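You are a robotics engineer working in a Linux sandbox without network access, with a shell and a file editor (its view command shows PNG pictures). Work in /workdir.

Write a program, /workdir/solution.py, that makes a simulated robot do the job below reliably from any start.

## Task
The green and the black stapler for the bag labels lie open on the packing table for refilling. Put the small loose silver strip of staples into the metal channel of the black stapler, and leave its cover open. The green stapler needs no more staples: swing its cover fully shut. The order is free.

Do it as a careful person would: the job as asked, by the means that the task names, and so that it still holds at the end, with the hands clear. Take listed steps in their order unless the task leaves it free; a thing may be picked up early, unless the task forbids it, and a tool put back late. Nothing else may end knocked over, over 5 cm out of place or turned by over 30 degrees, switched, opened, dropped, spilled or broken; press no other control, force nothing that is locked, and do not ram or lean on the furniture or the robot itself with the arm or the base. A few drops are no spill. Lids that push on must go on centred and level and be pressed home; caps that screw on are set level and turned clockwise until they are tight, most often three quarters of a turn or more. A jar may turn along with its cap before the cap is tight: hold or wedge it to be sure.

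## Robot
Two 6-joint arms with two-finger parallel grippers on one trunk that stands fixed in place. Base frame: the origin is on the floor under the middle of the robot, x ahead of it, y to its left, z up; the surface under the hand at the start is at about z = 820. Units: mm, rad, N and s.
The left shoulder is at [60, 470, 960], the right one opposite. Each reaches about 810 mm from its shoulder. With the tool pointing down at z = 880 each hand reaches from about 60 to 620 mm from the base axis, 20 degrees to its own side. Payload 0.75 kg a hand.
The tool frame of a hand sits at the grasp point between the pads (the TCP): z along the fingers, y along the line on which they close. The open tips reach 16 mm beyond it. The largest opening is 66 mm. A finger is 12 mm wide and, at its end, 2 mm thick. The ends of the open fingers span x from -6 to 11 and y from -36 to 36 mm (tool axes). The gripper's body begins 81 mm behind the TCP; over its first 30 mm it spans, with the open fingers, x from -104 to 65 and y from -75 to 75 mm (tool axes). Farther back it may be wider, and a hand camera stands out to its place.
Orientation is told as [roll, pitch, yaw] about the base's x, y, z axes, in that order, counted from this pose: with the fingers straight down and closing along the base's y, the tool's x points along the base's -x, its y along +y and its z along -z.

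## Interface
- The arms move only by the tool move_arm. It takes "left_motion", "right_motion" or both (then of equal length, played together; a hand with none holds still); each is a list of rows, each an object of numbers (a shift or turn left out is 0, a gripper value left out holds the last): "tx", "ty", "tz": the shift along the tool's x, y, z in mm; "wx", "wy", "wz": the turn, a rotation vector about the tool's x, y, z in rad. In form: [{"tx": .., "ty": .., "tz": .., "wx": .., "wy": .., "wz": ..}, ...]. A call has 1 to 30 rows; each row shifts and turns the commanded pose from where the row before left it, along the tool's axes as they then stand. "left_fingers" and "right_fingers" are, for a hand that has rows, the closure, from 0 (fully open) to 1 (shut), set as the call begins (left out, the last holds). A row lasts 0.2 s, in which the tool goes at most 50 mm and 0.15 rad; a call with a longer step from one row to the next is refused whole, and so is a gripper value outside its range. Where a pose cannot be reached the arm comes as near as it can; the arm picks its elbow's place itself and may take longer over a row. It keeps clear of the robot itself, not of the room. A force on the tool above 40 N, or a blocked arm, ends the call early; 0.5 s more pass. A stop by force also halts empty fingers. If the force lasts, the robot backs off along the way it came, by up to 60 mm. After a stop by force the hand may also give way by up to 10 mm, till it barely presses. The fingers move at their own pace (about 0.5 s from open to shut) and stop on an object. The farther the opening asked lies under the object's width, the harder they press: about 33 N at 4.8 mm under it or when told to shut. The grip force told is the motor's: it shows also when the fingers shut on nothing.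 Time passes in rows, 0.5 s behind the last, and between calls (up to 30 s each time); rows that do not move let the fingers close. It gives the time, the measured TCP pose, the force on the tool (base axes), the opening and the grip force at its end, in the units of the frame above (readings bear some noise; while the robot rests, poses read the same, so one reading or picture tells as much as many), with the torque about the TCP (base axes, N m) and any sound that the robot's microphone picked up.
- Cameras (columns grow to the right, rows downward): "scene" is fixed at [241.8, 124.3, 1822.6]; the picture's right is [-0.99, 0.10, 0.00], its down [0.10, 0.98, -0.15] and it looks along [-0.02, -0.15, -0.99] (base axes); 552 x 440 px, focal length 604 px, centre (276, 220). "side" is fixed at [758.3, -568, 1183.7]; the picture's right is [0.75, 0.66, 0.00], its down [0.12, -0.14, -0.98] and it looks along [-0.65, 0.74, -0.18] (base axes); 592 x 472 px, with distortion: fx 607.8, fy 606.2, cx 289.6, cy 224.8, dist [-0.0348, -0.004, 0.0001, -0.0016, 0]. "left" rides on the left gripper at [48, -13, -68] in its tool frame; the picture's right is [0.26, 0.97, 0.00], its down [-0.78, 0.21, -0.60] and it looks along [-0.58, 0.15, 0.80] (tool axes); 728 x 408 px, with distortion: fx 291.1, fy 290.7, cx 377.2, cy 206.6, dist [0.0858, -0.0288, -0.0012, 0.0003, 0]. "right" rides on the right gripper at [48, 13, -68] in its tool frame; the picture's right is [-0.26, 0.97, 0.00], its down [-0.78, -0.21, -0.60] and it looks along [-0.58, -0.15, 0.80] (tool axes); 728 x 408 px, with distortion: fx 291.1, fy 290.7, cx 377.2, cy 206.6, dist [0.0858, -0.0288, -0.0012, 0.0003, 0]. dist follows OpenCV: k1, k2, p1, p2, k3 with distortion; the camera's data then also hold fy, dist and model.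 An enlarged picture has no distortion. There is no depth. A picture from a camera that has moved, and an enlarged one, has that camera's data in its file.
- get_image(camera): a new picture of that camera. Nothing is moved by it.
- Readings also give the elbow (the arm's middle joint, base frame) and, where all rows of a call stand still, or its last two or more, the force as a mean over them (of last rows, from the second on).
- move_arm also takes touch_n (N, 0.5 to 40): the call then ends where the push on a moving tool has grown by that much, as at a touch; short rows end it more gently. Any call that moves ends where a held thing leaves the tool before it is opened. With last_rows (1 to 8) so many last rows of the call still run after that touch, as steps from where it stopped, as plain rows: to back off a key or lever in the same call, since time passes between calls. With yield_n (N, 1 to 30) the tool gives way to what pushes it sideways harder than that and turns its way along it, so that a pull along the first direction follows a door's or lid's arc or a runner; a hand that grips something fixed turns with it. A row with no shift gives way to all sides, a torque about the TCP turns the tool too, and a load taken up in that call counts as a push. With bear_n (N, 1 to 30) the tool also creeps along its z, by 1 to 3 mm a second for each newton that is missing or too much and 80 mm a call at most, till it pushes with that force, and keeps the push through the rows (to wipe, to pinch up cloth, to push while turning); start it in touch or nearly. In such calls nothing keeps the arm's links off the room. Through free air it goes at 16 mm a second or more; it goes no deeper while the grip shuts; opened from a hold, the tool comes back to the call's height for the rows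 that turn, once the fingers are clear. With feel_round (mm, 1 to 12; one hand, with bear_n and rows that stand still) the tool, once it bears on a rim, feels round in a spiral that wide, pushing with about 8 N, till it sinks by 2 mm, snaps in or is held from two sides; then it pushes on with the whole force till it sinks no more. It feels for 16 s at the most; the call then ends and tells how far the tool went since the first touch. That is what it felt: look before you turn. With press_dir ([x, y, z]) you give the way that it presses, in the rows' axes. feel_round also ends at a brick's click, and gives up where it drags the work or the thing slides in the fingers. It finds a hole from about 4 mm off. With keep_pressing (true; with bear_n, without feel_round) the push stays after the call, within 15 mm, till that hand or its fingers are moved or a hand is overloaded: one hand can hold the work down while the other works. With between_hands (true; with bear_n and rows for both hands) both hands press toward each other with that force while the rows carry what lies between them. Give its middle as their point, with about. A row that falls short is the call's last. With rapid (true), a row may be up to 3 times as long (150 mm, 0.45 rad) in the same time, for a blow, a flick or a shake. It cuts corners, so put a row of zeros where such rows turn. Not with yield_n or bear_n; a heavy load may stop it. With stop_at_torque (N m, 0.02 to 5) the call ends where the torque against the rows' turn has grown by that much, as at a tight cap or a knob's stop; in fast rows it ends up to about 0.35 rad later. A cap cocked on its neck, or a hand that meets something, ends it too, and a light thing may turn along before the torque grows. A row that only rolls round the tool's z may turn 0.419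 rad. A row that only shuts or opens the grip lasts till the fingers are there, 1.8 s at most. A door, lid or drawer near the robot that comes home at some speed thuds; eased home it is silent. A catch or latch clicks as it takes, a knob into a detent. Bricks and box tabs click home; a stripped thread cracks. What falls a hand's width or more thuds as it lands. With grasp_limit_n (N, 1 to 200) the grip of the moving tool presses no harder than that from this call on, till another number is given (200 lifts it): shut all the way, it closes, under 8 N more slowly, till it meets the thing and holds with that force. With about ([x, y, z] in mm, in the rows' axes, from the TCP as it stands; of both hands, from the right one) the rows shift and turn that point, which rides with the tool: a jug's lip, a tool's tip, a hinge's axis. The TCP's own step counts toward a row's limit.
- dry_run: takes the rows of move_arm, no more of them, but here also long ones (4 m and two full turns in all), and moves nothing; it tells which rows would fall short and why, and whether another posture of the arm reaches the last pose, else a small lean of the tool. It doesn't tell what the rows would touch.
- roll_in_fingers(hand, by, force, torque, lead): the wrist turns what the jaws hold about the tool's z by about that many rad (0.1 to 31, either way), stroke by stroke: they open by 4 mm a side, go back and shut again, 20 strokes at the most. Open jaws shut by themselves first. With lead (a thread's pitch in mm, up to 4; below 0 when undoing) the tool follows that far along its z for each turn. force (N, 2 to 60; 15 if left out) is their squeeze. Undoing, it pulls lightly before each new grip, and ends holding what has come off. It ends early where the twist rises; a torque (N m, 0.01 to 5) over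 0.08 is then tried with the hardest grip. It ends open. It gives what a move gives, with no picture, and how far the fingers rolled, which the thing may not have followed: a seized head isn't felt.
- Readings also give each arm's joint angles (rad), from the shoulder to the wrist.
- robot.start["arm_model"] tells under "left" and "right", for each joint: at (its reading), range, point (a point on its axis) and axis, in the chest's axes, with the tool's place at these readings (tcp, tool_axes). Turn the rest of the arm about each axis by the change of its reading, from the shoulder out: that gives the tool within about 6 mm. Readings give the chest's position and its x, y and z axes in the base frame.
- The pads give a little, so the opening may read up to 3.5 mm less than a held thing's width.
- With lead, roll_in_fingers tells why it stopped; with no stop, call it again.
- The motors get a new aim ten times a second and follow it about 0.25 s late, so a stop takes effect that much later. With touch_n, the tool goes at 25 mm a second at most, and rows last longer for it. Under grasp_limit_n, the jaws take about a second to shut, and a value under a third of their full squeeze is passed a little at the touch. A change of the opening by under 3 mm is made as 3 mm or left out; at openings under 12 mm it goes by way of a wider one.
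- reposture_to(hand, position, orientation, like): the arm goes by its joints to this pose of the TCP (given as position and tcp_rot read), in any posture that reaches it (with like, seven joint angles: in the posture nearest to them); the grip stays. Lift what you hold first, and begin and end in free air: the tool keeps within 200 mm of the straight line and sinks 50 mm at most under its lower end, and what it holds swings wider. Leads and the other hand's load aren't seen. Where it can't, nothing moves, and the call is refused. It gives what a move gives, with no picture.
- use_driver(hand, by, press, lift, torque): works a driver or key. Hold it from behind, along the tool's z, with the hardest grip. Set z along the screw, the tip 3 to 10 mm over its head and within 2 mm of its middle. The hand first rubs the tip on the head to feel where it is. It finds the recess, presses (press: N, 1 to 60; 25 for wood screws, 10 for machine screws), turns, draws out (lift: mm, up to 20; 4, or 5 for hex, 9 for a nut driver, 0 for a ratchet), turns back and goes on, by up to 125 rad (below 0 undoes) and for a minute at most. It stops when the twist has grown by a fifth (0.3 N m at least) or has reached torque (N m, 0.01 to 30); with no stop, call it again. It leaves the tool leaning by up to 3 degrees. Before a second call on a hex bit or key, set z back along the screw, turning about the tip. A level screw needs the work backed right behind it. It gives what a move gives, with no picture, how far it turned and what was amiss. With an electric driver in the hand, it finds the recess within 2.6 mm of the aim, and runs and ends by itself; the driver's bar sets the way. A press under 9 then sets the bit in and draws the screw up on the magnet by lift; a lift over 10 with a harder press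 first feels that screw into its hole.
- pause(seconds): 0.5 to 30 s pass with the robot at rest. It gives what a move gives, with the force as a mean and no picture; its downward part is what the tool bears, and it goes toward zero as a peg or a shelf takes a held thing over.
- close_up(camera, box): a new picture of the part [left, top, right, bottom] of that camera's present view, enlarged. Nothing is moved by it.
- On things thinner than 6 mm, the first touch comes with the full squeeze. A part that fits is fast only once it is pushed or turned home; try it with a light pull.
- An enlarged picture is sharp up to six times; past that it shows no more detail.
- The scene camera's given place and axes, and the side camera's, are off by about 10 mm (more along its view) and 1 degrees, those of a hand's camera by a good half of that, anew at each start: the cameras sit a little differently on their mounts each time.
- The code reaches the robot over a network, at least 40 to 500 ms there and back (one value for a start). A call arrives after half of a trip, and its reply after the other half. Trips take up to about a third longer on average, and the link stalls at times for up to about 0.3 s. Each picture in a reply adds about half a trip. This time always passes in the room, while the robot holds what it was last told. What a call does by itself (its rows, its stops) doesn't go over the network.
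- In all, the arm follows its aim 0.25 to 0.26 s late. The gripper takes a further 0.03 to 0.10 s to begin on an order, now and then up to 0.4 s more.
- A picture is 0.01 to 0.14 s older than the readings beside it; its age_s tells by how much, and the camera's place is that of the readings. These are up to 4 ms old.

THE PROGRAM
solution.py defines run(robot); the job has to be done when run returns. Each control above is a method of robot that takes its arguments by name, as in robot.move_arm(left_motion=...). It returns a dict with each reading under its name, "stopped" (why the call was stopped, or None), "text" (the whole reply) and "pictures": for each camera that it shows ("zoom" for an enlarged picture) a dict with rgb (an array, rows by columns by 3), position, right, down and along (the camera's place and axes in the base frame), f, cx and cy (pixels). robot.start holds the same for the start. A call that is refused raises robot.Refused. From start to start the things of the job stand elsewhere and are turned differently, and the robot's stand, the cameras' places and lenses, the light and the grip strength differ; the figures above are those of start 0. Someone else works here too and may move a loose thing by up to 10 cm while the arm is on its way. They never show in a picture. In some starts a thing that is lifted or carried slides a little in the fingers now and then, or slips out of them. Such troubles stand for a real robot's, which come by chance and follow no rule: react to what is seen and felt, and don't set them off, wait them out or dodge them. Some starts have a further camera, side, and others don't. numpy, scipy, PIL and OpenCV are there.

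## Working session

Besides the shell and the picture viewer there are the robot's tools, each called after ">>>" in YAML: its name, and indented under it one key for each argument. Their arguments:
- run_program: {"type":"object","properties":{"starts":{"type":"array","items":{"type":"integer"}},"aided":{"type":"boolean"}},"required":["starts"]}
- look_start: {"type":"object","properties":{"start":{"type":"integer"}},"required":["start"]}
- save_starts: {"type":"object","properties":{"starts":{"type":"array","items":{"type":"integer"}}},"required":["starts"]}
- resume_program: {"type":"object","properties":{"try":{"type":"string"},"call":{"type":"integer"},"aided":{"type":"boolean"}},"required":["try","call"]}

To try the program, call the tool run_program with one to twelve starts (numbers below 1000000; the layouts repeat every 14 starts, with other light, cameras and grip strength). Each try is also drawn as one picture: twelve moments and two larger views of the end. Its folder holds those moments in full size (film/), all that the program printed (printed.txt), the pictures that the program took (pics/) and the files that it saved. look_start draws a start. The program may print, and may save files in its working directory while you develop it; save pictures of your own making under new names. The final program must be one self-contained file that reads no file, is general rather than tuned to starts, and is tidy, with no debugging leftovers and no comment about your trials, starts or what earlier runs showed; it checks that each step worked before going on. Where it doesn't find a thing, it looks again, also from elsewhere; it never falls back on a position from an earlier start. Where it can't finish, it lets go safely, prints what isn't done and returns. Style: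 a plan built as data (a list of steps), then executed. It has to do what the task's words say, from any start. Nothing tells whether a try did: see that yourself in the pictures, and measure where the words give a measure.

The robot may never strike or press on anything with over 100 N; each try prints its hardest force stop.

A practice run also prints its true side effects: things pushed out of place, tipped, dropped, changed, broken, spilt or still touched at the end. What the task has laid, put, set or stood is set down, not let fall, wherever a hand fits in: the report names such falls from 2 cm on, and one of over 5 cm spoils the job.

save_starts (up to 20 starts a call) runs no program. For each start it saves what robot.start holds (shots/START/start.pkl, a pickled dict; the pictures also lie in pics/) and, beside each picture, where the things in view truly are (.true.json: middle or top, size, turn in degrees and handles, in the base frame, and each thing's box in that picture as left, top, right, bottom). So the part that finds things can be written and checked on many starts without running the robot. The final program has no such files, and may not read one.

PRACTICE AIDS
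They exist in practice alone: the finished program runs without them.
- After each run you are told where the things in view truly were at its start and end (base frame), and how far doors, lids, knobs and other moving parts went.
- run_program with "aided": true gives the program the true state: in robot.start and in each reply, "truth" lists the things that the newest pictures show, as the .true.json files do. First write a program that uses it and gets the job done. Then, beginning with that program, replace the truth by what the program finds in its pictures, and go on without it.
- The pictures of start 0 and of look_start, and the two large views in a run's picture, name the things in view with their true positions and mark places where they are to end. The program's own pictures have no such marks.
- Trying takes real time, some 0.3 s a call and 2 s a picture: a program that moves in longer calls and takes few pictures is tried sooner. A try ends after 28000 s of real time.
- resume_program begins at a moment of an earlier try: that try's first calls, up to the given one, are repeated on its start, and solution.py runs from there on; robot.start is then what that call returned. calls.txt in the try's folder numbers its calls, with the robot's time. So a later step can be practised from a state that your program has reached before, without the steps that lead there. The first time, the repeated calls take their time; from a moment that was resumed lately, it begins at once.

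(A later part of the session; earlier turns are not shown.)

```bash
cd /workdir && cat src/f_plan.py src/d_hand.py src/dev.py
```

```text
Task = namedtuple("Task", "goal hand done steps")
ATTEMPTS = 6


def make_plan(job):
    """The tasks: what each is to bring about, its hand, the test that it's done, and its steps with their arguments."""
    return [
        Task("shut the green stapler", job.right, lambda: job.shut, [
            (job.survey, job.right, GREEN_STAPLER),
            (job.pinch_cover,),
            (job.swing_cover,),
            (job.pinch_cover,),
            (job.swing_cover,)]),
        Task("put the strip into the black stapler", job.left, lambda: job.loaded, [
            (job.survey, job.left, BLACK_STAPLER),
            (job.inspect_channel,),
            (job.find_strip,),
            (job.right_strip,),
            (job.pick_strip,),
            (job.carry_strip,),
            (job.insert_strip,),
            (job.inspect_channel,)])]


def attempt(robot, steps, done=lambda: False):
    """Runs the steps till they are through, the task is done, or one of them fails."""
    try:
        for action, *arguments in steps:
            action(*arguments)
            if done():
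                break
    except (Setback, robot.Refused) as trouble:
        print(f"{action.__name__}: {trouble}")
        return False
    return True


def run(robot):
    job = Job(robot)
    plan = make_plan(job)
    for task in plan:
        for _ in range(ATTEMPTS):
            if not attempt(robot, task.steps, task.done):
                attempt(robot, [(job.let_go, task.hand)])
            if task.done():
                break
        attempt(robot, [(job.park, task.hand)])
    for task in plan:
        print("Done:" if task.done() else "Not done:", task.goal)


FINGER_END = np.array([[5, 0, 0], [5, 1.5, 0], [-5, 0, 0], [-5, 1.5, 0]])
FINGER_RISE = np.array([[0.21, 0.107, -1], [0.2, 0.45, -1], [-0.34, 0.09, -1], [-0.34, 0.45, -1]])
HAND_BOXES = np.array([     # Corners (x, distance from the middle in y, height over the tips) of the parts behind the fingers.
    [[-22, 0, 85], [22, 77, 115]],
    [[-37, 0, 100], [37, 45, 240]],
    [[20, 0, 80], [68, 28, 112]],
    [[-114, 0, 103], [-30, 27, 152]]])


def fingers(opening, length):
    """The corners of the last part of each finger, in the hand's frame."""
    corners = np.vstack([FINGER_END, FINGER_END + FINGER_RISE * length]) + Y * opening / 2
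    return corners * [1, -1, 1], corners


def adjusted(frame, error):
    """The frame shifted by error[:3] and turned about its origin by error[3:6], both in its parent's axes."""
    return pose(frame[:3, 3] + error[:3], turn(error[3:6]) @ frame[:3, :3])


def fit_fingers(view, belief, mount, opening):
    """Refines the estimate of how the camera sits on the hand by the outline of the fingers."""
    pieces = []
    for corners in fingers(opening, 24):
        pairs = outline(view, corners, adjusted(mount, belief.mean))
        pieces += list(split(corners[pairs[pairs.min(1) < 4]], 3))
    pieces = np.array(pieces)
    return match_edges(view, belief, lambda x: view.pixels(pieces, adjusted(mount, x)), np.full(len(pieces), GREY_RIM), 0.7)


def clearance(points, frame, opening):
    """How far the nearest of the points lies from a hand at that pose (0 or less inside it)."""
    local = carry(inverse(frame), points)
    x, y, height = local[:, 0], np.abs(local[:, 1]), -local[:, 2]
    rise = np.minimum(height, 60)
    finger = np.max([-height, height - 90, (x - 5 - 0.35 * rise) / 1.06, (-5 - 0.37 * rise - x) / 1.06,
                     (y - opening / 2 - 1.5 - 0.45 * rise) / 1.1], 0)
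    spots = np.stack([x, y, height], 1)[:, None]
    outside = np.maximum(np.maximum(HAND_BOXES[:, 0] - spots, spots - HAND_BOXES[:, 1]), 0)
    return min(finger.min(), np.linalg.norm(outside, axis=-1).min())


class Hand(Arm):
    """An arm with its camera."""

    def __init__(self, robot, side):
        super().__init__(robot, side)
        self.nominal = inverse(self.pose) @ View(robot.start["pictures"][side]).frame
        self.mount, self.calibrated = self.nominal, False
        self.lens = View(robot.start["pictures"][side])
        self.error, self.doubt = np.zeros(6), 0.06

    def look(self, points=None, margin=10.0, masked=True):
        """A picture from the hand's camera, enlarged to the points (in the hand's frame) if there are any."""
        if points is None:
            view = View(self.robot.get_image(camera=self.side)["pictures"][self.side])
        else:
            pixels, size = self.lens.pixels(points, self.mount), self.lens.size
            low, high = np.clip(pixels.min(0) - margin, 0, size), np.clip(pixels.max(0) + margin, 0, size)
            half = size / 2 * np.clip(((high - low) / size).max(), 1 / 6, 1)
            middle = np.clip((low + high) / 2, half, size - half)
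            box = np.rint(np.r_[middle - half, middle + half]).astype(int).tolist()
            view = View(self.robot.close_up(camera=self.side, box=box)["pictures"]["zoom"])
        view.hand = view.frame @ inverse(self.nominal)
        if masked:
            for corners in fingers(self.opening, 55):
                view.hide(corners, self.mount, 1.2 * view.f / self.lens.f + 1)
        return view

    def calibrate(self):
        """Finds how the camera sits on the hand from pictures of the fingers at two openings."""
        belief, good = Belief(np.zeros(6), [5.5] * 3 + [0.008] * 3), True
        for opening in (66.0, 12.0):
            self.grip(opening)
            view = self.look(np.vstack(fingers(opening, 8)), 50, masked=False)
            belief, support = fit_fingers(view, belief, self.nominal, self.opening)
            good &= np.nansum(support) > 0.6 * len(support)
        if good:
            self.mount, self.calibrated = adjusted(self.nominal, belief.mean), True

    def eased(self, frame, point, bend=1.1):
        """The pose, swung about the point toward the shoulder as far as it takes to keep the elbow well bent."""
        axis = np.cross(point - self.chain.points[0], Z)
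        for angle in np.arange(0, 0.8, 0.04):
            swung = about(point, axis * angle / np.linalg.norm(axis)) @ frame
            if self.chain.ease(swung) > bend:
                break
        return swung

    def aimed(self, point, yaw, distance):
        """A pose from which the camera sees the point, above the fingertips, at that distance."""
        frame = tool_pose((0, 0, 0), yaw)
        ray = X * 25 - self.mount[:3, 3]
        frame[:3, 3] = point - carry(frame, self.mount[:3, 3] + ray * distance / np.linalg.norm(ray))
        return self.eased(frame, point)

    def bearing(self, point):
        """The direction from the shoulder to the point."""
        return np.arctan2(*(point - self.chain.points[0])[1::-1])


class Track:
    """Where a thing lies, estimated together with the error of the pose that the hand reads near it.

    The estimate holds the error's shift and turn, then the thing's parameters."""

    def __init__(self, hand, thing, params):
        self.hand, self.thing, self.seen_from = hand, thing, None
        self.belief = Belief(np.r_[hand.error, params], np.r_[6, 6, 6, hand.doubt, hand.doubt, hand.doubt, 100, 100, 1, thing.coarse[3:]])

    @property
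    def params(self):
        return self.belief.mean[6:]

    @property
    def frame(self):
        return lying(*self.params[:3])

    def true(self, read):
        return adjusted(read, self.belief.mean)

    def read(self, true):
        return adjusted(true, -self.belief.mean)

    def loosen(self, spread):
        """Allows for a move of the thing by about that much in each parameter."""
        self.belief = self.belief.loosened(np.r_[np.zeros(6), spread])

    def look(self, points, margin):
        """A picture enlarged to these points of the thing, with a margin in mm."""
        points = carry(inverse(self.true(self.hand.pose)) @ self.frame, points)
        return self.hand.look(points, margin * self.hand.lens.f / np.linalg.norm(points.mean(0) - self.hand.mount[:3, 3]))

    def camera(self, view, x):
        """The camera's pose in the thing's frame."""
        return inverse(lying(*x[6:9])) @ adjusted(view.hand, x) @ self.hand.mount

    def advance(self, view):
        """Allows for the change of the hand's error since the last picture."""
        if self.seen_from is not None:
            way = np.linalg.norm(view.hand[:3, 3] - self.seen_from[:3, 3])
            angle = np.linalg.norm(turn_of(inverse(self.seen_from) @ view.hand))
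            shift, spin = 0.3 + 0.02 * way + 8 * angle, 0.002 + 0.0001 * way + 0.02 * angle
            self.belief = self.belief.loosened(np.r_[[shift] * 3, [spin] * 3, np.zeros(len(self.params))])
        self.seen_from = view.hand
        view.frame = self.true(view.hand) @ self.hand.mount

    def spot(self, view, low, high):
        """Looks for the thing anywhere between these bounds of its parameters; False if it isn't there."""
        self.advance(view)
        params, score = spot(view, self.thing, low, high)
        if score < self.thing.least_score:
            return False
        marks = self.thing.marks
        seen = view.pixels(carry(lying(*params[:3]), marks))
        size = view.f / np.linalg.norm(lying(*params[:3])[:3, 3] - view.frame[:3, 3]) * self.thing.coarse[0]
        cov = self.belief.cov.copy()
        cov[6:], cov[:, 6:] = 0, 0
        cov[6:, 6:] = np.diag(np.square(np.r_[100, 100, 1, 2 * self.thing.coarse[3:]]))
        self.belief = rough = Belief(np.r_[self.belief.mean[:6], params], cov).measured(
            lambda x: (view.pixels(marks, self.camera(view, x)) - seen).ravel() / size)
        found = self.match(view)
        self.belief = Belief((self.belief.mean + rough.mean) / 2, rough.cov)
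        return found

    def fit(self, view, thing):
        """The estimate that the picture gives if it shows this thing, and the share of the thing's edges that it shows."""
        camera = self.camera(view, self.belief.mean)
        pieces, kinds = thing.edges(view, camera, self.params)
        if len(kinds) < 8:
            return self.belief, 0.0
        noise = np.hypot(0.4, thing.slack * view.f / np.linalg.norm(camera[:3, 3] - thing.anchor))
        belief, support = match_edges(view, self.belief, lambda x: view.pixels(pieces(x[6:]), self.camera(view, x)), kinds, noise)
        support = support[np.isfinite(support) & (kinds != LINE)]
        return belief, support.sum() / max(len(support), 12)

    def match(self, view, bonuses=None):
        """Fits the thing's edges to the picture; False, and nothing learnt, if they aren't there.

        With bonuses, the models that they name compete for it."""
        self.advance(view)
        bonuses = bonuses or {self.thing: 0.0}
        fits = {thing: self.fit(view, thing) for thing in bonuses}
        thing = max(fits, key=lambda model: fits[model][1] + bonuses[model])
        belief, support = fits[thing]
        if support < thing.least_support:
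            return False
        self.thing, self.belief = thing, belief
        view.frame = self.true(view.hand) @ self.hand.mount
        if np.sqrt(np.diag(belief.cov)[3:6]).max() < 0.025:
            self.hand.error, self.hand.doubt = belief.mean[:6] * [0, 0, 1, 1, 1, 1], 0.03
        return True


import pickle, os
np.set_printoptions(precision=1, suppress=True, linewidth=250)
LOG = []; TRUTH = {}
def note(*a):
    with open('dev.txt', 'a') as f: print(*a, file=f)
def show(a, tag, goal=None):
    s = f"{tag} t={a.reply['clock']} p={a.pose[:3,3]} F={np.linalg.norm(a.reply[a.side+'_contact_force']):.0f} op={a.opening} elbow={a.angles[2]:.2f} lag={np.round((a.aim-a.angles)*1000).astype(int)}"
    if goal is not None: s += f" err={a.pose[:3,3]-goal[:3,3]} {turn_of(a.pose@inverse(goal))*1000}"
    extra = [l for l in a.reply['text'].split('\n') if not l.startswith(('left', 'right', 'chest', 'clock'))]
    note(s, a.reply['stopped'] or '', ' | '.join(extra)[:200])
def keep(view, tag, **more):
    LOG.append(dict(tag=f'{len(LOG)}{tag}', f=view.f, centre=view.centre, rgb=view.rgb, free=view.free > 0.99, frame=view.frame, hand=getattr(view, 'hand', None), **more))
    with open('log.pkl', 'ab') as f: pickle.dump(LOG[-1], f)
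    return LOG[-1]['tag']
def wrap(cls, name):
    def deco(fn):
        inner = getattr(cls, name)
        setattr(cls, name, lambda self, *a, **k: fn(inner, self, *a, **k))
    return deco
WAY = {STRIP: 's', SIDEWAYS_STRIP: 'w', UPTURNED_STRIP: 'u', BLACK_STAPLER: 'b', GREEN_STAPLER: 'g'}
_match_edges = match_edges; LAST = {}
def match_edges(view, belief, place, kinds, noise):
    b, s = _match_edges(view, belief, place, kinds, noise); LAST['e'] = (place(b.mean), s, kinds); return b, s
@wrap(Track, 'fit')
def _(inner, self, view, thing):
    LAST['e'] = (np.zeros((0, 2, 2)), np.zeros(0), np.zeros(0))
    b, s = inner(self, view, thing); self.fits[thing] = (s, LAST['e']); return b, s
@wrap(Track, 'match')
def _(inner, self, view, bonuses=None):
    prior, seen = self.belief, self.seen_from; self.fits = {}
    ok = inner(self, view, bonuses); h = self.hand; last = self.fits[self.thing][1]
    tag = keep(view, WAY[self.thing], ends=last[0], support=last[1], kinds=last[2], prior=(prior.mean.copy(), prior.cov), seen=seen,
               post=(self.belief.mean.copy(), self.belief.cov), mount=h.mount, opening=h.opening, thing=self.thing.name, ok=ok, angles=h.angles)
    rel = inverse(self.frame) @ self.true(view.hand)
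    before = inverse(lying(*prior.mean[6:9])) @ adjusted(view.hand, prior.mean)
    sup = '/'.join(f'{s:.2f}' for s, _ in self.fits.values())
    note(f"  {tag} {'ok' if ok else 'FAIL'} {sup} z{view.f/291:.1f} tip={rel[:3,3]} d={rel[:3,3]-before[:3,3]} e={self.belief.mean[2]:.1f} {np.degrees(self.belief.mean[3:6])} p={self.params[:2].round()} {np.degrees(self.params[2:])}")
    return ok
_spot = spot
def spot(view, thing, low, high):
    p, s = _spot(view, thing, low, high)
    note(f"  spot {WAY[thing]} {s:.2f} {p[:2].round()}", keep(view, 'x') if s < thing.least_score else ''); return p, s
_strip_end = strip_end
def strip_end(view, frame):
    r = _strip_end(view, frame); note(f'  end {r.max():.2f} at {33.6 + 0.2 * r.argmax():.1f}'); return r
@wrap(Hand, 'calibrate')
def _(inner, self):
    inner(self); note('  calibrate', self.calibrated, self.mount[:3, 3] - self.nominal[:3, 3])
@wrap(Arm, 'send')
def _(inner, self, *a, **k):
    try: inner(self, *a, **k)
    except Setback:
        show(self, '    STOP'); raise
    F = np.linalg.norm(self.reply[self.side + '_contact_force'])
    if F > 30 or 'heard' in self.reply['text']: show(self, '    !')
def held_pic(J, tag):
    hand = J.left
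    note('  ', keep(hand.look(carry(inverse(holding(J.hold)), STRIP.body()), 12), tag, mount=hand.mount, hold=J.hold, opening=hand.opening), J.hold * [1, 1, 57.3], hand.opening)
@wrap(Job, 'take_strip')
def _(inner, self, way):
    note('  way', way and np.degrees(way)); inner(self, way); held_pic(self, 'held')
@wrap(Job, 'release')
def _(inner, self):
    hand = self.left; held_pic(self, 'last')
    rel = lambda: (inverse(self.seat(self.hold if self.hold is not None else hold)) @ self.tracks[BLACK_STAPLER].true(hand.pose))
    hold = self.hold; a = rel(); inner(self); b = rel()
    if np.linalg.norm(a[:3, 3]) < 15: note('  release', a[:3, 3].round(2).tolist(), np.degrees(turn_of(a)), b[:3, 3].round(2).tolist())
for _name in ('survey', 'pinch_cover', 'swing_cover', 'inspect_channel', 'find_strip', 'pick_strip', 'carry_strip', 'insert_strip', 'let_go', 'overview', 'tumble_strip', 'set_down'):
    def _make(name, inner):
        def f(self, *a):
            note('>', name, self.left.reply['clock'], self.right.reply['clock'])
            try: return inner(self, *a)
            except Setback as e: note('SETBACK', name, e); raise
        f.__name__ = name; return f
    setattr(Job, _name, _make(_name, getattr(Job, _name)))
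```

```bash
cd /workdir && cat src/a_motion.py src/c_things.py
```

```text
from collections import namedtuple
from itertools import product

import numpy as np
import cv2
from scipy import ndimage
from scipy.optimize import least_squares
from scipy.spatial.transform import Rotation

# Lengths are in mm and angles in rad; a pose is a 4 x 4 matrix.


class Setback(Exception):
    """A step didn't work; the message tells what was noticed."""


def require(condition, complaint):
    if not condition:
        raise Setback(complaint)


X, Y, Z = np.eye(3)
TOOL_DOWN = np.diag([-1.0, 1.0, -1.0])


def turn(vector):
    return cv2.Rodrigues(np.asarray(vector, float))[0]


def turn_of(matrix):
    return Rotation.from_matrix(matrix[:3, :3]).as_rotvec()


def wrapped(angle, period=2 * np.pi):
    return (angle + period / 2) % period - period / 2


def pose(position=(0, 0, 0), axes=np.eye(3)):
    result = np.eye(4)
    result[:3, :3], result[:3, 3] = axes, position
    return result


def inverse(frame):
    return pose(-frame[:3, :3].T @ frame[:3, 3], frame[:3, :3].T)


def carry(frame, points):
    return np.asarray(points, float) @ frame[:3, :3].T + frame[:3, 3]


def about(point, vector):
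    """The motion that turns about a point by a rotation vector."""
    return pose(point) @ pose(axes=turn(vector)) @ pose(-np.asarray(point))


def tool_pose(position, yaw, lean=0.0, roll=0.0):
    """Fingers down, turned by yaw, their tips leaning ahead (away from the camera) by lean and to the left by roll."""
    return pose(position, turn(Z * yaw) @ turn(X * roll) @ turn(-Y * lean) @ TOOL_DOWN)


def between(start, end, step=25.0, angle=0.09):
    """Evenly spaced poses from start (left out) to end."""
    shift = end[:3, 3] - start[:3, 3]
    spin = turn_of(inverse(start) @ end)
    count = int(max(1, np.ceil(np.linalg.norm(shift) / step), np.ceil(np.linalg.norm(spin) / angle)))
    return [pose(start[:3, 3] + shift * k, start[:3, :3] @ turn(spin * k))
            for k in np.arange(1, count + 1) / count]


JOINTS = [0, 1, 3, 4, 5, 6]
TIP = pose(Z * 16)      # Hand poses are those of the point between the fingertips, this far beyond the TCP.
# By how much the aim of each joint leads its reading while it falls, and while it grows.
USUAL_LAG = np.array([[-2.5, -40, -13, -2, -3, -4], [2.5, -2, 2, 2, 3, 4]]) * 1e-3


class Chain:
    """Forward and inverse kinematics of one arm."""

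    def __init__(self, start, side):
        model = start["arm_model"][side]
        chest = pose(start["chest position"], np.array(start["chest axes"]).T)
        self.zero = np.array(model["at"])[JOINTS]
        self.range = np.array(model["range"])[JOINTS]
        self.points = carry(chest, np.array(model["point"])[JOINTS])
        axes = np.array(model["axis"])[JOINTS] @ chest[:3, :3].T
        self.axes = axes / np.linalg.norm(axes, axis=1, keepdims=True)
        self.tool = chest @ pose(model["tcp"], Rotation.from_matrix(np.array(model["tool_axes"]).T).as_matrix()) @ TIP

    def forward(self, angles):
        """The tool's pose and its Jacobian."""
        frame, points, axes = np.eye(4), [], []
        for point, axis, angle in zip(self.points, self.axes, angles - self.zero):
            points.append(carry(frame, point))
            axes.append(frame[:3, :3] @ axis)
            spin = turn(axis * angle)
            frame = frame @ pose(point - spin @ point, spin)
        frame = frame @ self.tool
        return frame, np.vstack([np.cross(axes, frame[:3, 3] - np.array(points)).T, np.array(axes).T])

    def solve(self, goal, angles):
        """The joint angles near the given ones that reach the goal, and by how much they miss it."""
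        angles, weight = np.array(angles, float), np.array([1, 1, 1, 200, 200, 200.0])
        for _ in range(40):
            frame, jacobian = self.forward(angles)
            miss = weight * np.r_[goal[:3, 3] - frame[:3, 3], cv2.Rodrigues(goal[:3, :3] @ frame[:3, :3].T)[0].ravel()]
            if np.linalg.norm(miss) < 0.005:
                break
            jacobian = jacobian * weight[:, None]
            step = np.linalg.solve(jacobian.T @ jacobian + 9 * np.eye(6), jacobian.T @ miss)
            angles += step * min(1.0, 0.4 / np.abs(step).max())
            angles[2] = max(angles[2], 0.25)
        return angles, np.linalg.norm(miss)

    def allows(self, angles, margin=0.0):
        return ((angles > self.range[:, 0] + margin) & (angles < self.range[:, 1] - margin)).all()

    def posture(self, goal):
        """The joint angles that reach the goal in the arm's usual posture; None if there are none."""
        angles, present, wanted = self.zero.copy(), self.tool[:3, 0], goal[:3, 0]
        angles[5] += np.arctan2(np.cross(present, wanted) @ self.axes[5], present @ wanted)
        angles, miss = self.solve(goal, angles)
        angles[5] = wrapped(angles[5])
        return angles if miss < 1 and self.allows(angles, 0.08) else None

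    def ease(self, goal):
        """How far the elbow is bent at that pose (a nearly straight arm can't tell forces); 0 if it is out of reach."""
        angles = self.posture(goal)
        return 0.0 if angles is None else angles[2]

    def line(self, start, end, step=25.0):
        """Poses along the straight line from start (left out) to end, turning the way that the wrist allows."""
        first, last = self.posture(start), self.posture(end)
        if first is None or last is None or abs(last[5] - first[5]) < 2:
            return between(start, end, step)
        middle = pose((start[:3, 3] + end[:3, 3]) / 2, self.forward((first + last) / 2)[0][:3, :3])
        return between(start, middle, step) + between(middle, end, step)


class Arm:
    """Moves one arm so that its readings follow a path, allowing for the friction in each joint."""

    def __init__(self, robot, side):
        self.robot, self.side = robot, side
        self.chain = Chain(robot.start, side)
        self.lag = USUAL_LAG.copy()
        self.clicked = False
        self.read(robot.start)
        self.lose_command()

    def read(self, reply):
        get = lambda name: reply[f"{self.side}_{name}"]
        self.reply, self.opening = reply, get("opening")
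        self.pose = pose(get("position"), Rotation.from_euler("xyz", get("tcp_rot")).as_matrix() @ TOOL_DOWN) @ TIP
        self.angles = self.chain.solve(self.pose, np.array(get("joint angles"))[JOINTS])[0]
        self.clicked |= "click" in reply["text"]

    def lose_command(self):
        """At the start and after a stop, the commanded pose is known only roughly."""
        self.command, self.aim, self.exact = self.pose, self.angles.copy(), False

    def regain_command(self):
        """Commands an absolute pose, in free air, so that the commanded pose is known exactly again."""
        if not self.exact:
            aim = self.angles + self.lag.mean(0)
            goal = self.chain.forward(aim)[0]
            euler = Rotation.from_matrix(goal[:3, :3] @ TOOL_DOWN).as_euler("xyz")
            self.read(self.robot.reposture_to(hand=self.side, position=(goal @ inverse(TIP))[:3, 3].tolist(),
                                              orientation=euler.tolist(), like=np.insert(aim, 2, 0.0).tolist()))
            self.command, self.aim, self.exact = goal, aim, True

    def send(self, aims, **options):
        """Commands the poses of these joint angles, one row each or more."""
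        rows, last = [], self.command
        for aim in aims:
            for frame in between(last, self.chain.forward(aim)[0], 46.0, 0.145):
                step = TIP @ inverse(last) @ frame @ inverse(TIP)
                rows.append(dict(zip(("tx", "ty", "tz", "wx", "wy", "wz"), map(float, np.r_[step[:3, 3], turn_of(step)]))))
                last = frame
        for first in range(0, len(rows), 30):
            self.read(self.robot.move_arm(**{f"{self.side}_motion": rows[first:first + 30]}, **options))
            if self.reply["stopped"]:
                self.lose_command()
                raise Setback(f"the {self.side} arm was {self.reply['stopped'].split(';')[0]}")
        self.command, self.aim = last, aims[-1]

    def learn(self, directions, gain):
        """Updates the lags of the joints that have just been driven in these directions."""
        for joint in np.flatnonzero(directions):
            side = int(directions[joint] > 0)
            surprise = np.clip(self.aim[joint] - self.angles[joint] - self.lag[side, joint], -0.02, 0.02)
            self.lag[:, joint] += gain * surprise * np.where(np.arange(2) == side, 1.0, 0.4)
        leeway = np.array([4, 22, 12, 6, 6, 6]) * 1e-3
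        self.lag = np.clip(self.lag, USUAL_LAG - leeway, USUAL_LAG + leeway)

    def follow(self, path):
        """Takes the tool through the poses of the path."""
        angles = self.angles
        lag, aims, run = self.aim - angles, [], np.zeros(6)
        for frame in path:
            goal, miss = self.chain.solve(frame, angles)
            step = goal - angles
            require(miss < 1 and self.chain.allows(goal) and np.abs(step).max() < 0.6 and goal[2] > min(0.5, angles[2]),
                    f"the {self.side} arm can't reach there")
            change = (np.where(step > 0, self.lag[1], self.lag[0]) - lag) * np.clip(np.abs(step) / 0.002, 0, 1)
            if not aims and np.abs(change).max() > 0.012:
                aims.append(angles + lag + 0.7 * change)
            lag = lag + change
            run = np.where(step * run >= 0, run + step, step)
            aims.append(goal + lag)
            angles = goal
        self.send(aims + aims[-1:] * 2)
        self.learn(run * (np.abs(run) > 0.01), 0.5)

    def go(self, goal, step=25.0):
        self.follow(self.chain.line(self.pose, goal, step))

    def resting(self):
        """An aim at which no joint creeps."""
        middle, play = self.lag.mean(0), 0.2 * np.abs(self.lag[1] - self.lag[0]) + 0.001
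        return self.angles + np.clip(self.aim - self.angles, middle - play, middle + play)

    def nudge(self, goal, tolerance):
        """One small shift toward the goal, by the three big joints only, as those of the wrist stick and slip."""
        weights = goal[:3, :3].T / np.asarray(tolerance)[:, None]
        slopes = np.vstack([weights @ self.chain.forward(self.angles)[1][:3, :3], np.diag([30.0, 100, 200])])
        step = np.r_[np.linalg.lstsq(slopes, np.r_[weights @ (goal - self.pose)[:3, 3], 0, 0, 0], rcond=None)[0], 0, 0, 0]
        step[np.abs(step) < [0.0003, 0.001, 0.0015, 1, 1, 1]] = 0
        aim = np.where(step == 0, self.resting(), self.angles + 0.85 * step + np.where(step > 0, self.lag[1], self.lag[0]))
        self.send([aim] * 4)
        self.learn(step, 0.35)

    def settle(self, goal, tolerance, tries=8):
        """Goes to the goal, and corrects till the readings are within the tolerances along the tool's axes."""
        for _ in range(tries):
            miss = inverse(goal) @ self.pose
            if np.linalg.norm(miss[:3, 3]) > 7 or np.linalg.norm(turn_of(miss)) > 0.022:
                self.go(goal)
            elif (np.abs(miss[:3, 3]) > tolerance).any():
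                self.nudge(goal, tolerance)
            else:
                break

    def grip(self, opening, **options):
        """Sets the fingers to this opening with the arm at rest, and waits till they are there or stand still."""
        options[f"{self.side}_fingers"] = float(np.clip(1 - opening / 66.0, 0, 1))
        self.send([self.resting()], **options)
        before = np.inf
        while abs(self.opening - opening) > 2 and abs(self.opening - before) > 0.5:
            before = self.opening
            self.read(self.robot.pause(seconds=0.5))


GREY, DARK, GREEN, WOOD, NOT_WOOD = range(5)


def colour_classes(view):
    """How well each pixel suits each of the five colour classes."""
    red, green, blue = np.moveaxis(np.log(view.soft), -1, 0)
    ramp = lambda values, zero, one: np.clip((values - zero) / (one - zero), 0, 1)
    warmth, lime, light = red - blue, green - red, (red + green + blue) / 3
    wood = (warmth > 0.25) & (lime > -0.35) & (lime < 0) & (view.free > 0.99)
    usual = [np.median(values[wood]) if wood.any() else 0.5 for values in (warmth, lime, light)]
    greenish = ramp(lime - usual[1], 0.15, 0.28) * ramp(green - blue, 0.25, 0.45)
    grey = ramp(warmth, 0.6 * usual[0], 0.25 * usual[0]) * (1 - greenish)
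    dark = grey * ramp(light - usual[2], 0.1, -0.3)
    wood = (1 - grey) * (1 - greenish) * ramp(lime - usual[1], -0.25, -0.12)
    classes = np.dstack([grey, dark, greenish, wood, 1 - wood]).astype(np.float32)
    classes[view.free < 0.99] = 0.4
    return classes


def lying(x, y, yaw):
    """The frame of something that lies on the table."""
    return pose([x, y, TABLE], turn(Z * yaw))


def hinged(points, angle):
    """Points of a part that turns about a stapler's pivot, at that angle or at each of several."""
    cos, sin = np.cos(angle)[..., None], np.sin(angle)[..., None]
    along, side, up = np.moveaxis(points, -1, 0)
    return np.stack([along * cos - up * sin, side + 0 * cos, along * sin + up * cos + Stapler.PIVOT], -1)


def rectangle(first, last, half, height):
    """The four edges of a level rectangle, the outside on the side of their normals when seen from above."""
    corners = np.array([[first, -half, height], [last, -half, height], [last, half, height], [first, half, height]])
    return np.stack([corners, np.roll(corners, -1, 0)], 1)


def mirrored(points):
    """The points of a thing's right side, followed by those of its left side in reverse order."""
    return np.vstack([points, np.array(points)[::-1] * [1, -1, 1]])


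class Strip:
    """The strip of staples in one of the ways it can lie, its origin on the table under its middle. Parameters: x, y, yaw."""
    name, LENGTH, WIDTH, HEIGHT, WIRE = "strip of staples", 25.0, 9.3, 5.0, 0.5
    coarse, least_score, least_support = np.array([1.5, 1.5, 0.08]), 0.55, 0.7
    bounds = np.array([[], []])

    def __init__(self, way):
        end = self.LENGTH / 2
        self.width, self.height = (self.HEIGHT, self.WIDTH) if way == "sideways" else (self.WIDTH, self.HEIGHT)
        self.anchor, self.marks = Z * self.height, block([-12, 12], [0], [self.height])
        self.slack = 0.15 if way == "sideways" else 0.03
        top, floor = (rectangle(-end, end, self.width / 2, height) for height in (self.height, self.WIRE))
        floor_ends = split(floor[[1, 3]] * [1, 0.7, 1], 1.5)
        if way == "upright":        # Pieces of its outline, each set with the face against which it doesn't show.
            self.parts = [(split(top, 2.5), None)]
        elif way == "sideways":
            self.parts = [(split(top, 1.5), floor[:, 0]), (floor_ends, top[:, 0])]
        else:
            prongs = [rectangle(first, first + 1.3, self.width / 2 - self.WIRE, self.height)[[0, 2], ::-1] for first in (-end, end - 1.3)]
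            self.parts = [(split(top[[0, 2]], 2.5), None), (floor_ends, None), (split(np.vstack(prongs), 0.22), floor[:, 0])]

    def body(self, params=None):
        return block([-self.LENGTH / 2, self.LENGTH / 2], [-self.width / 2, self.width / 2], [0, self.height])

    def patches(self, params):
        """Groups of points, each with the colour class that it shows."""
        around = np.vstack([block([-12, -4, 4, 12], [-10, 10], [3]), block([-19, 19], [-4, 4], [3])])
        return [(block([-10, -5, 0, 5, 10], np.array([-0.27, 0, 0.27]) * self.width, [self.height]), GREY), (around, WOOD)]

    def edges(self, view, camera, params):
        """A function from the parameters to pieces of edge in the thing's frame, and their kinds."""
        shown = np.vstack([pieces if face is None else pieces[~covered(view.pixels(face, camera), view.pixels(pieces.mean(1), camera))]
                           for pieces, face in self.parts])
        return lambda _: shown, np.full(len(shown), GREY_RIM)


class Stapler:
    """A stapler, its origin under the pivot. Parameters: x, y, yaw, the angles of the cover and of the magazine."""
    PIVOT, WALL, FLOOR = 19.0, -2.5, -9.0       # The pivot's height; the channel's heights over the pivot's line.
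    RISE, OPEN, SHUT = np.radians([14, 139, 18.5])
    anchor, marks = np.array([30, 0, 22]), block([0, 100], [0], [20])
    coarse, slack, least_score, least_support = np.array([3, 3, 0.04, 0.06, 0.002]), 0.1, 0.5, 0.7

    def __init__(self, name, length, colour, lowest):
        self.name, self.length, self.colour = name, length, colour
        self.bounds = np.array([[lowest, self.RISE], [self.OPEN, self.RISE]])
        self.base = mirrored([[16, -12.4, 6.5], [length - 22, -12.4, 5.4], [length, -12.4, 3.9]])
        self.magazine = block([5, length - 6.8], [-6.9, 6.9], [self.WALL, -10.7])
        self.cover = mirrored([[along, -11.2, up] for along, up in (
            (5, -2.7), (length - 7, -2.7), (length - 0.5, 2.3), (length - 2.5, 9), (length - 24, 12.5), (5, 13))])

    def body(self, params):
        """Points all over the stapler, in its frame."""
        spots = np.linspace(-13, self.length, 18)
        return np.vstack([block(spots, [-13, 13], [6]), block([-13, 0, 13], [-15, 15], [19, 31]),
                          hinged(block(spots[2:] - 7, [-7, 7], [self.WALL]), params[4]),
                          hinged(block(spots[2:], [-12, 0, 12], [-3, 13]), params[3])])

    def patches(self, params):
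        """Groups of points, each with the colour class that it shows."""
        spots = np.linspace(18, self.length - 10, 7)
        metal = np.vstack([hinged(block(spots, [-3, 3], [-4]), self.RISE), block(spots, [-8, 8], [5])])
        nose = np.vstack([hinged(block([self.length - 14], [-3, 3], [-4]), self.RISE), block([self.length - 6], [-8, 8], [4])])
        around = np.vstack([block(spots, [-30, 30], [15]), block([self.length + 25], [-8, 8], [20])])
        cover = hinged(block(spots + 4, [-7, 7], [5]), params[:, 3])
        beside = hinged(np.vstack([block(spots[2:], [-24, 24], [5]), block([self.length + 14], [-6, 6], [5])]), params[:, 3])
        return [(metal, NOT_WOOD), (nose, NOT_WOOD), (around, WOOD), (cover, self.colour), (beside, WOOD)]

    def edges(self, view, camera, params):
        """A function from the parameters to pieces of edge in the thing's frame, and their kinds."""
        front = self.length - 6.8
        walls = rectangle(16, front, 6.85, self.WALL)
        cover, magazine = hinged(self.cover, params[3]), hinged(self.magazine, params[4])
        parts = [(None, split(np.stack([self.base[:-1], self.base[1:]], 1), 7), GREY_RIM, [cover, magazine]),
                 (3, split(self.cover[outline(view, cover, camera)], 7), GREEN_RIM if self.colour == GREEN else GREY_RIM, []),
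                 (4, split(walls[[0, 2]], 7), STEP, [cover]),
                 (4, split(walls[[1]], 3), GREY_RIM, [cover]),
                 (4, split(rectangle(front - 15.5, front, 4.5, self.FLOOR + 5)[[3]], 3), STEP, [cover])]
        if view.f / np.linalg.norm(camera[:3, 3] - self.anchor) > 4:
            parts += [(4, split(rectangle(16, front - 3, 5.7, self.WALL)[[0, 2]], 4), LINE, [cover]),
                      (4, split(rectangle(12, 29.6, 4.4, -7)[:3], 3), LINE, [cover])]
        swung = lambda hinge, pieces, x: pieces if hinge is None else hinged(pieces, x[hinge])
        shown, kinds = [], []
        for hinge, pieces, kind, screens in parts:
            middles = view.pixels(swung(hinge, pieces, params).mean(1), camera)
            seen = pieces[:, :, 0].min(1) > 11
            for screen in screens:
                seen &= ~covered(view.pixels(screen, camera), middles)
            shown.append((hinge, pieces[seen]))
            kinds += [kind] * seen.sum()
        return lambda x: np.concatenate([swung(hinge, pieces, x) for hinge, pieces in shown]), np.array(kinds)


def spot(view, thing, low, high):
    """The parameters between the bounds with which the thing's colours suit the picture best, and a score from 0 to 1."""
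    low, high = np.array(low, float), np.array(high, float)
    classes = colour_classes(view)
    scale = view.f / abs(view.frame[2, 3] - TABLE)
    maps = [cv2.GaussianBlur(classes[..., k], (0, 0), max(0.8 * scale, 0.3)) for k in range(5)]

    def project(points, params):
        cos, sin = np.cos(params[:, 2:3]), np.sin(params[:, 2:3])
        x, y, z = np.moveaxis(points, -1, 0)
        return view.pixels(np.stack([params[:, :1] + x * cos - y * sin, params[:, 1:2] + x * sin + y * cos,
                                     TABLE + z + 0 * cos], -1))

    def scores(params):
        fits = [sample(maps[colour], project(points, params), 0.3).mean(1) for points, colour in thing.patches(params)]
        return np.prod(fits, 0) ** (2 / len(fits))

    cloud = RANDOM.uniform(low, high, (400000, len(low)))
    middles = project(thing.anchor[None], cloud)[:, 0]
    nearby = cv2.blur(maps[WOOD], (int(70 * scale) + 1,) * 2)
    cloud = cloud[np.argsort(-np.minimum(sample(maps[NOT_WOOD], middles), 0.6) * np.minimum(sample(nearby, middles), 0.3),
                             kind="stable")[:30000]]
    for step in (3.0, 2.0, 1.2, 0.7, 0.4, 0.2):
        best = cloud[np.argsort(-scores(cloud))[:200]]
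        jitter = RANDOM.normal(size=(4000, len(low))) * thing.coarse * step / 1.5
        cloud = np.vstack([best, np.clip(np.repeat(best, 20, 0) + jitter, low, high)])
    return best[0], scores(best[:1])[0]


def strip_end(view, frame):
    """For each place along the channel of the stapler at that frame, how clearly the end of a seated strip shows there.

    Seen from the pivot's side, its top is bright against the shade under it, across the whole width."""
    along = np.arange(33, 85, 0.2)
    points = hinged(block(along, np.linspace(-3.2, 3.2, 9), [Stapler.FLOOR + Strip.HEIGHT]), Stapler.RISE)
    pixels = view.pixels(carry(frame, points)).reshape(len(along), -1, 2)
    light = np.where(sample(view.free, pixels) > 0.99, np.log(sample(view.soft, pixels, 8.0).mean(-1)), np.nan)
    steps = np.nan_to_num(light[6:] - light[:-6])
    return ndimage.maximum_filter1d(steps, 5, axis=0).min(1)
```

```bash
cd /workdir && cat src/b_view.py; cat tools/lv.py tools/dev.sh tools/build.sh; cat runs/020_start12/dev.txt
```

```text
TABLE = 820.0
STEP, LINE, GREY_RIM, GREEN_RIM = range(4)      # Kinds of edge: any step, a glint, outlines against the wood.
RANDOM = np.random.default_rng(0)


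class View:
    """An undistorted picture with the pose of its camera (x right, y down, z along the view)."""

    def __init__(self, picture):
        self.f, self.centre = picture["f"], np.array([picture["cx"], picture["cy"]]) - 0.5
        self.rgb, self.free = picture["rgb"], np.ones(picture["rgb"].shape[:2], np.float32)
        if picture.get("dist") is not None:
            lens = lambda fy: np.array([[self.f, 0, self.centre[0]], [0, fy, self.centre[1]], [0, 0, 1]])
            self.rgb, self.free = (cv2.undistort(image, lens(picture["fy"]), np.array(picture["dist"], float), None, lens(self.f))
                                   for image in (self.rgb, self.free))
        axes = np.column_stack([picture["right"], picture["down"], picture["along"]])
        self.frame = pose(picture["position"], Rotation.from_matrix(axes).as_matrix())
        self.size = np.array(self.rgb.shape[1::-1])
        self.soft = cv2.GaussianBlur(self.rgb.astype(np.float32), (0, 0), 0.7) + 8

    def pixels(self, points, frame=None):
        """Where points appear, with the camera at its own pose or at the given one."""
        local = carry(inverse(self.frame if frame is None else frame), points)
        return local[..., :2] / np.maximum(local[..., 2:], 1.0) * self.f + self.centre

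    def hide(self, points, frame, margin):
        """Marks what a convex body with these corners covers as not to be used."""
        hull = cv2.convexHull(np.clip(self.pixels(points, frame), -2e4, 2e4).astype(np.int32))
        cv2.fillConvexPoly(self.free, hull, 0)
        cv2.polylines(self.free, [hull], True, 0, 2 * int(margin) + 1)


def sample(image, pixels, outside=0.0):
    """The image's values at any array of pixel positions."""
    flat = np.asarray(pixels, np.float32).reshape(-1, 2)
    padded = np.zeros((-(-len(flat) // 1024) * 1024, 2), np.float32)
    padded[:len(flat)] = np.clip(flat, -1e4, 1e4)
    values = cv2.remap(image, padded.reshape(-1, 1024, 2), None, cv2.INTER_LINEAR,
                       borderMode=cv2.BORDER_CONSTANT, borderValue=(outside,) * 4)
    return values.reshape(-1, *image.shape[2:])[:len(flat)].reshape(np.shape(pixels)[:-1] + image.shape[2:])


def block(xs, ys, zs):
    """All points that have one of the given values in each coordinate."""
    return np.stack(np.meshgrid(xs, ys, zs, indexing="ij"), -1).reshape(-1, 3).astype(float)


def split(edges, length):
    """Cuts edges (pairs of points) into pieces of about that length."""
    pieces = []
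    for start, end in np.asarray(edges, float):
        knots = np.linspace(start + (end - start) * 0.04, end - (end - start) * 0.04,
                            max(1, round(np.linalg.norm(end - start) / length)) + 1)
        pieces += zip(knots[:-1], knots[1:])
    return np.array(pieces).reshape(-1, 2, 3)


def outline(view, corners, frame):
    """The pairs of a convex body's corners that form its outline, each with the outside on the side of its normal."""
    order = cv2.convexHull(view.pixels(corners, frame).astype(np.float32), clockwise=True, returnPoints=False).ravel()
    return np.stack([order, np.roll(order, -1)], 1)


def covered(corners, pixels):
    """Which of the pixels lie within the convex hull of the corner pixels."""
    hull = cv2.convexHull(corners.astype(np.float32))
    return np.array([cv2.pointPolygonTest(hull, (float(x), float(y)), False) > 0 for x, y in pixels], bool)


def across(ends):
    """Unit normals of image segments."""
    run = ends[..., 1, :] - ends[..., 0, :]
    return run[..., ::-1] * [-1, 1] / np.maximum(np.linalg.norm(run, axis=-1, keepdims=True), 1e-6)


def misses(ends, pixels):
    """Signed distances of pixels from the lines through image segments."""
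    return ((pixels - ends[:, 0]) * across(ends)).sum(-1)


def edge_profiles(view, ends, kinds, reach):
    """For each image segment the strength of its kind of edge at each half pixel across it (NaN where it is hidden)."""
    shifts = np.arange(-2 * reach - 4, 2 * reach + 5) / 2
    along = ends[:, None, 0] + np.linspace(0.05, 0.95, 12)[:, None] * (ends[:, None, 1] - ends[:, None, 0])
    grid = along[:, :, None] + shifts[:, None] * across(ends)[:, None, None]
    colours = sample(view.soft, grid, 8.0).mean(1)
    colours /= colours.mean(1, keepdims=True)
    at = lambda values, offset: values[:, 4 + offset:values.shape[1] - 4 + offset]
    steps, light = at(colours, 1) - at(colours, -1), colours.mean(-1)
    brighter, warmer = steps.mean(-1), steps @ [2, 0, -2]
    strength = np.choose(kinds[:, None], [
        np.hypot(brighter, warmer),
        np.maximum(at(light, 0) - np.maximum(at(light, -4), at(light, 4)), 0),
        np.hypot(0.5 * brighter, np.maximum(warmer, 0)),
        np.maximum(steps @ [1, -2, 1], 0)])
    seen = sample(view.free, grid).min(1) > 0.99
    return shifts[4:-4], np.where(at(seen, -4) & at(seen, 4), strength, np.nan)


def find_edges(view, ends, kinds, reach):
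    """The clearest edge near each image segment: a pixel on it, its weight, and whether the segment is in sight."""
    shifts, strength = edge_profiles(view, ends, kinds, int(np.ceil(2 * reach)) + 1)
    peak = (strength[:, 1:-1] > strength[:, :-2]) & (strength[:, 1:-1] >= strength[:, 2:])
    merit = np.where(peak, np.sqrt(strength[:, 1:-1]) * np.exp(-0.5 * (shifts[1:-1] / reach) ** 2), 0)
    best, rows, found = merit.argmax(1) + 1, np.arange(len(ends)), peak.any(1)
    before, top, after = (np.where(found, strength[rows, best + k], 0) for k in (-1, 0, 1))
    shift = shifts[best] + 0.25 * (before - after) / np.minimum(before - 2 * top + after, -1e-9)
    weight = np.clip((top - 0.02) / 0.05, 0, 1)
    return ends.mean(1) + shift[:, None] * across(ends), weight, ~np.isnan(strength[:, len(shifts) // 2])


class Belief:
    """A Gaussian estimate of some parameters."""

    def __init__(self, mean, cov):
        self.mean = np.array(mean, float)
        self.cov = np.diag(np.square(cov)).astype(float) if np.ndim(cov) == 1 else cov
        self.root = np.linalg.cholesky(self.cov)

    def loosened(self, spread):
        return Belief(self.mean, self.cov + np.diag(np.square(spread)))

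    def measured(self, residuals, guess=None):
        """The estimate after a measurement whose residuals are in standard deviations."""
        start = np.zeros(len(self.mean)) if guess is None else np.linalg.solve(self.root, guess - self.mean)
        fit = least_squares(lambda z: np.r_[z, residuals(self.mean + self.root @ z)], start, method="lm", max_nfev=400)
        return Belief(self.mean + self.root @ fit.x, self.root @ np.linalg.inv(fit.jac.T @ fit.jac) @ self.root.T)


def search_edges(view, belief, place, kinds, guess, spread):
    """The parameters within spread standard deviations of the guess that put most of the segments on edges."""
    ends = place(guess)
    slopes = np.array([misses(ends, place(guess + 0.02 * column).mean(1)) / 0.02 for column in belief.root.T])
    width = np.linalg.norm(slopes, axis=0) * spread
    reach = int(np.clip(3 * width.max(), 4, 120))
    strength = edge_profiles(view, ends, kinds, reach)[1]
    merit = np.where(np.isnan(strength), 0.15, np.minimum(strength / 0.12, 1.5) ** 0.8)
    offset, rows = np.linalg.solve(belief.root, guess - belief.mean), np.arange(len(ends))
    cloud = RANDOM.normal(0, spread, (12000, len(guess)))
    metric = slopes @ slopes.T / len(ends)
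    for blur in np.geomspace(max(np.median(width) / 4, 1.0), 0.6, 7):
        smooth = ndimage.gaussian_filter1d(ndimage.maximum_filter1d(merit, 2 * int(blur) + 1, axis=1), 1.5 * blur, axis=1)
        index = np.clip(np.rint(2 * (cloud @ slopes + reach)).astype(int), 0, 4 * reach)
        score = smooth[rows, index].sum(1) * 60 / len(ends) - 0.25 * ((cloud + offset) ** 2).sum(1)
        best = cloud[np.argsort(-score)[:150]]
        jitter = np.linalg.cholesky(np.linalg.inv(metric * len(guess) / blur ** 2 + np.eye(len(guess)) / (0.4 * spread) ** 2))
        cloud = np.vstack([best, np.repeat(best, 30, 0) + RANDOM.normal(size=(4500, len(guess))) @ jitter.T])
    return guess + belief.root @ best[0]


def match_edges(view, belief, place, kinds, noise):
    """Fits the image segments place(parameters) to the picture, each good to noise pixels.

    Gives the new estimate and, for each segment, how well it lies on an edge (0 to 1; NaN where it is hidden)."""
    guess = belief.mean
    for spread in (1.0, 0.3):
        guess = search_edges(view, belief, place, kinds, guess, spread)
    for reach in (2.0, 1.2):
        pixels, weight, _ = find_edges(view, place(guess), kinds, reach * max(noise, 1.0))

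        def residuals(x):
            miss = misses(place(x), pixels) / noise
            return 0.6 * weight * miss / (1 + miss ** 2) ** 0.25

        result = belief.measured(residuals, guess)
        guess = result.mean
    pixels, weight, seen = find_edges(view, place(guess), kinds, max(noise, 1.0))
    return result, np.where(seen, weight * (np.abs(misses(place(guess), pixels)) < 1 + noise), np.nan)
# lv.py RUN cols scale [tags/indices..] : overlays of logged fits
from base import *
def entries(run):
    out=[]
    with open(sorted(glob.glob(f'/workdir/runs/{run}*'))[-1]+'/log.pkl','rb') as f:
        while True:
            try: out.append(pickle.load(f))
            except EOFError: return out
class V: pass
def overlay(e,lines=True,tag=''):
    v=V(); v.rgb=e['rgb']; im=draw(v,[],tag=tag+e['tag'])
    if 'ends' in e and lines:
        s=e['support']; draw(v,e['ends'][s>0.3],im=im); draw(v,e['ends'][s<=0.3],col=(0,0,255),im=im)
    return im
if __name__=='__main__':
    ims=[]
    for run in sys.argv[1].split(','):
        L=entries(run); want=sys.argv[4:]
        for w in want or map(str,range(len(L))):
            raw=w.endswith('r'); w=w[:-1] if raw else w
            for e in ([L[int(w)]] if w.lstrip('-').isdigit() else [e for e in L if e['tag'].lstrip('0123456789')==w]): ims.append(overlay(e,not raw,run[4:]+' '))
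    sheet(ims,int(sys.argv[2]),'/workdir/view/m.png',float(sys.argv[3]))
#!/bin/bash
cd /workdir; tools/build.sh src/a_motion.py src/b_view.py src/c_things.py src/d_hand.py src/e_job.py src/f_plan.py src/dev.py "$@"
#!/bin/bash
cd /workdir; cat "$@" > solution.py; python3 -m py_compile solution.py && rm -rf __pycache__
> survey 0.0 0.0
> overview 0.0 0.0
  spot s 0.96 [462.  21.] 
  spot b 1.00 [391.  18.] 
  spot g 1.00 [ 389. -214.] 
  calibrate True [-4.9  1.6 -1.2]
  spot g 1.00 [ 377. -201.] 
  0g ok 0.85 z1.0 tip=[ 28.2 -35.4 190.8] d=[ 0.4 -7.2 -5.2] e=-5.2 [ 1.8 -1.2  0.4] p=[ 382. -195.] [-43.2 140.9  14. ]
  1g ok 0.93 z2.8 tip=[-37.4 -20.5 197.3] d=[3.1 0.2 0.1] e=-2.5 [ 0.8  0.9 -1.2] p=[ 377. -197.] [-44.8 137.2  13.9]
  2g ok 0.74 z2.4 tip=[ 44.9  -8.2 193.2] d=[-5.1  0.1 -1.8] e=-4.3 [ 0.1 -0.  -1.8] p=[ 379. -199.] [-45.3 138.2  13.8]
> pinch_cover 3.2 17.7
  3g ok 0.82 z2.7 tip=[-97.5   0.2 129.1] d=[0.7 0.3 0.2] e=-4.2 [ 1.4  0.4 -1.3] p=[ 380. -199.] [-45.2 138.9  13.6]
> swing_cover 3.2 33.4
  4g ok 0.89 z3.0 tip=[  4.3 -18.8 196.6] d=[ 0.8 -0.9 -0.3] e=-4.5 [ 1.   0.6 -1.3] p=[ 380. -199.] [-45.2  78.9  13.5]
> pinch_cover 3.2 47.3
  5g ok 0.97 z2.4 tip=[-17.5  -1.2 155.1] d=[ 0.6 -0.2 -0.3] e=-4.8 [ 2.5  0.9 -0.9] p=[ 380. -199.] [-45.2  78.9  13.5]
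> swing_cover 3.2 60.0
    ! t=65.3 p=[ 431.2 -254.4  868.3] F=20 op=23.2 elbow=1.52 lag=[  0  -6 -17   5   4   4]  heard: click
  6g ok 0.91 z3.6 tip=[ 14.4 -11.6 189.8] d=[ 9.7  4.5 -9.1] e=-13.8 [ 1.2  1.  -1.1] p=[ 379. -199.] [-45.3  17.1  13.5]
> survey 3.2 77.0
  calibrate True [ 0.7  0.8 -8.7]
  spot b 1.00 [377.  20.] 
  7b ok 1.00 z1.0 tip=[  3.8  -3.9 184.5] d=[ 6.2 -3.2 -6.3] e=-6.3 [ 2.9  0.4 -0.2] p=[375.  26.] [-40.9 136.   14. ]
  8b ok 0.91 z2.0 tip=[-39.7  -8.8 162.6] d=[ 2.1 -5.3 -1.8] e=-4.9 [ 2.6  0.1 -2.1] p=[377.  27.] [-42.5 137.6  13.8]
  9b ok 0.96 z2.0 tip=[ 25.9   7.9 197.8] d=[-2.5  1.5 -1.2] e=-6.1 [ 2.8 -0.4 -2.8] p=[377.  26.] [-43.5 137.8  13.8]
> inspect_channel 88.5 77.0
  10b ok 0.94 z2.2 tip=[ 38.9   1.6 118.1] d=[-5.   2.5  2.9] e=-3.2 [ 3.2 -0.3 -2.9] p=[377.  26.] [-43.5 137.7  13.8]
  end 0.02 at 45.6
  11b ok 0.96 z1.7 tip=[32.3 -0.2 60.2] d=[ 0.8 -0.6 -0.1] e=-3.3 [ 3.1 -0.1 -3.4] p=[377.  26.] [-43.6 137.6  13.9]
  end 0.02 at 53.2
  12b ok 0.94 z1.7 tip=[62.7  1.4 51.3] d=[ 0.7  0.1 -0.7] e=-4.0 [ 3.4 -0.1 -3.3] p=[376.  26.] [-43.7 137.6  13.9]
  end 0.04 at 43.0
> find_strip 99.2 77.0
  spot s 0.99 [448.  29.] 
  13s ok 1.00 z1.0 tip=[  9.4 -43.3 153.8] d=[-0.4  4.  -2.6] e=-6.6 [ 3.7  0.4 -3.4] p=[445.  31.] [225.9]
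  14s ok 1.00/0.85/0.61 z3.9 tip=[-7.9 -5.7 59.3] d=[-2.2  0.8  3.1] e=-2.2 [ 3.  -0.2 -3.2] p=[447.  29.] [226.3]
> pick_strip 111.2 77.0
  way [0. 4. 6.]
  15s ok 1.00 z3.5 tip=[-7.4 -5.5 59.4] d=[-0.  -0.1 -0.1] e=-2.3 [ 2.9 -0.3 -3.2] p=[447.  29.] [226.3]
  16s ok 1.00 z3.6 tip=[-1.5 -0.3 24.1] d=[-0.3  0.2  0.2] e=-2.1 [ 2.9 -0.2 -3.5] p=[447.  29.] [226.1]
  17s ok 1.00 z3.9 tip=[-0.6 -1.9  9.3] d=[-0.  -0.4  0.1] e=-1.9 [ 2.7 -0.3 -3.5] p=[447.  29.] [226.2]
  18s ok 1.00 z4.2 tip=[-0.6 -0.3  1.9] d=[-0.2  0.1 -0. ] e=-2.0 [ 2.7 -0.2 -3.4] p=[447.  29.] [226.]
   19held [0.4 2.4 3.9] 8.4
> carry_strip 132.8 77.0
  20b ok 0.94 z1.7 tip=[63.2  0.5 45. ] d=[-0.1 -0.1  0.2] e=-3.8 [ 3.4 -0.1 -3.2] p=[376.  26.] [-43.7 137.6  13.9]
> insert_strip 140.3 77.0
  21b ok 0.90 z2.2 tip=[65.8 -0.2 37.8] d=[-0.2  0.   0.2] e=-3.6 [ 3.5 -0.2 -3.1] p=[376.  26.] [-43.7 137.6  13.9]
  22b ok 0.86 z2.2 tip=[65.  -0.2 34. ] d=[ 0.1 -0.2  0.1] e=-3.5 [ 3.5 -0.2 -3.2] p=[376.  26.] [-43.7 137.5  14. ]
   23last [0.4 2.4 3.9] 8.4
  release [1.53, -0.1, -1.29] [-0.2  0.3  0.2] [1.57, -1.02, -0.99]
> inspect_channel 149.5 77.0
  24b ok 0.98 z1.7 tip=[30.9 -1.7 59.7] d=[-0.3  0.1  0.2] e=-3.2 [ 3.2  0.1 -3.1] p=[376.  26.] [-43.3 137.5  14. ]
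  end 0.74 at 48.6
  25b ok 0.94 z1.7 tip=[62.  -0.3 48.7] d=[ 0.5  0.4 -0.5] e=-3.7 [ 3.4 -0.  -3.1] p=[376.  26.] [-43.6 137.5  14. ]
  end 0.67 at 49.0
```

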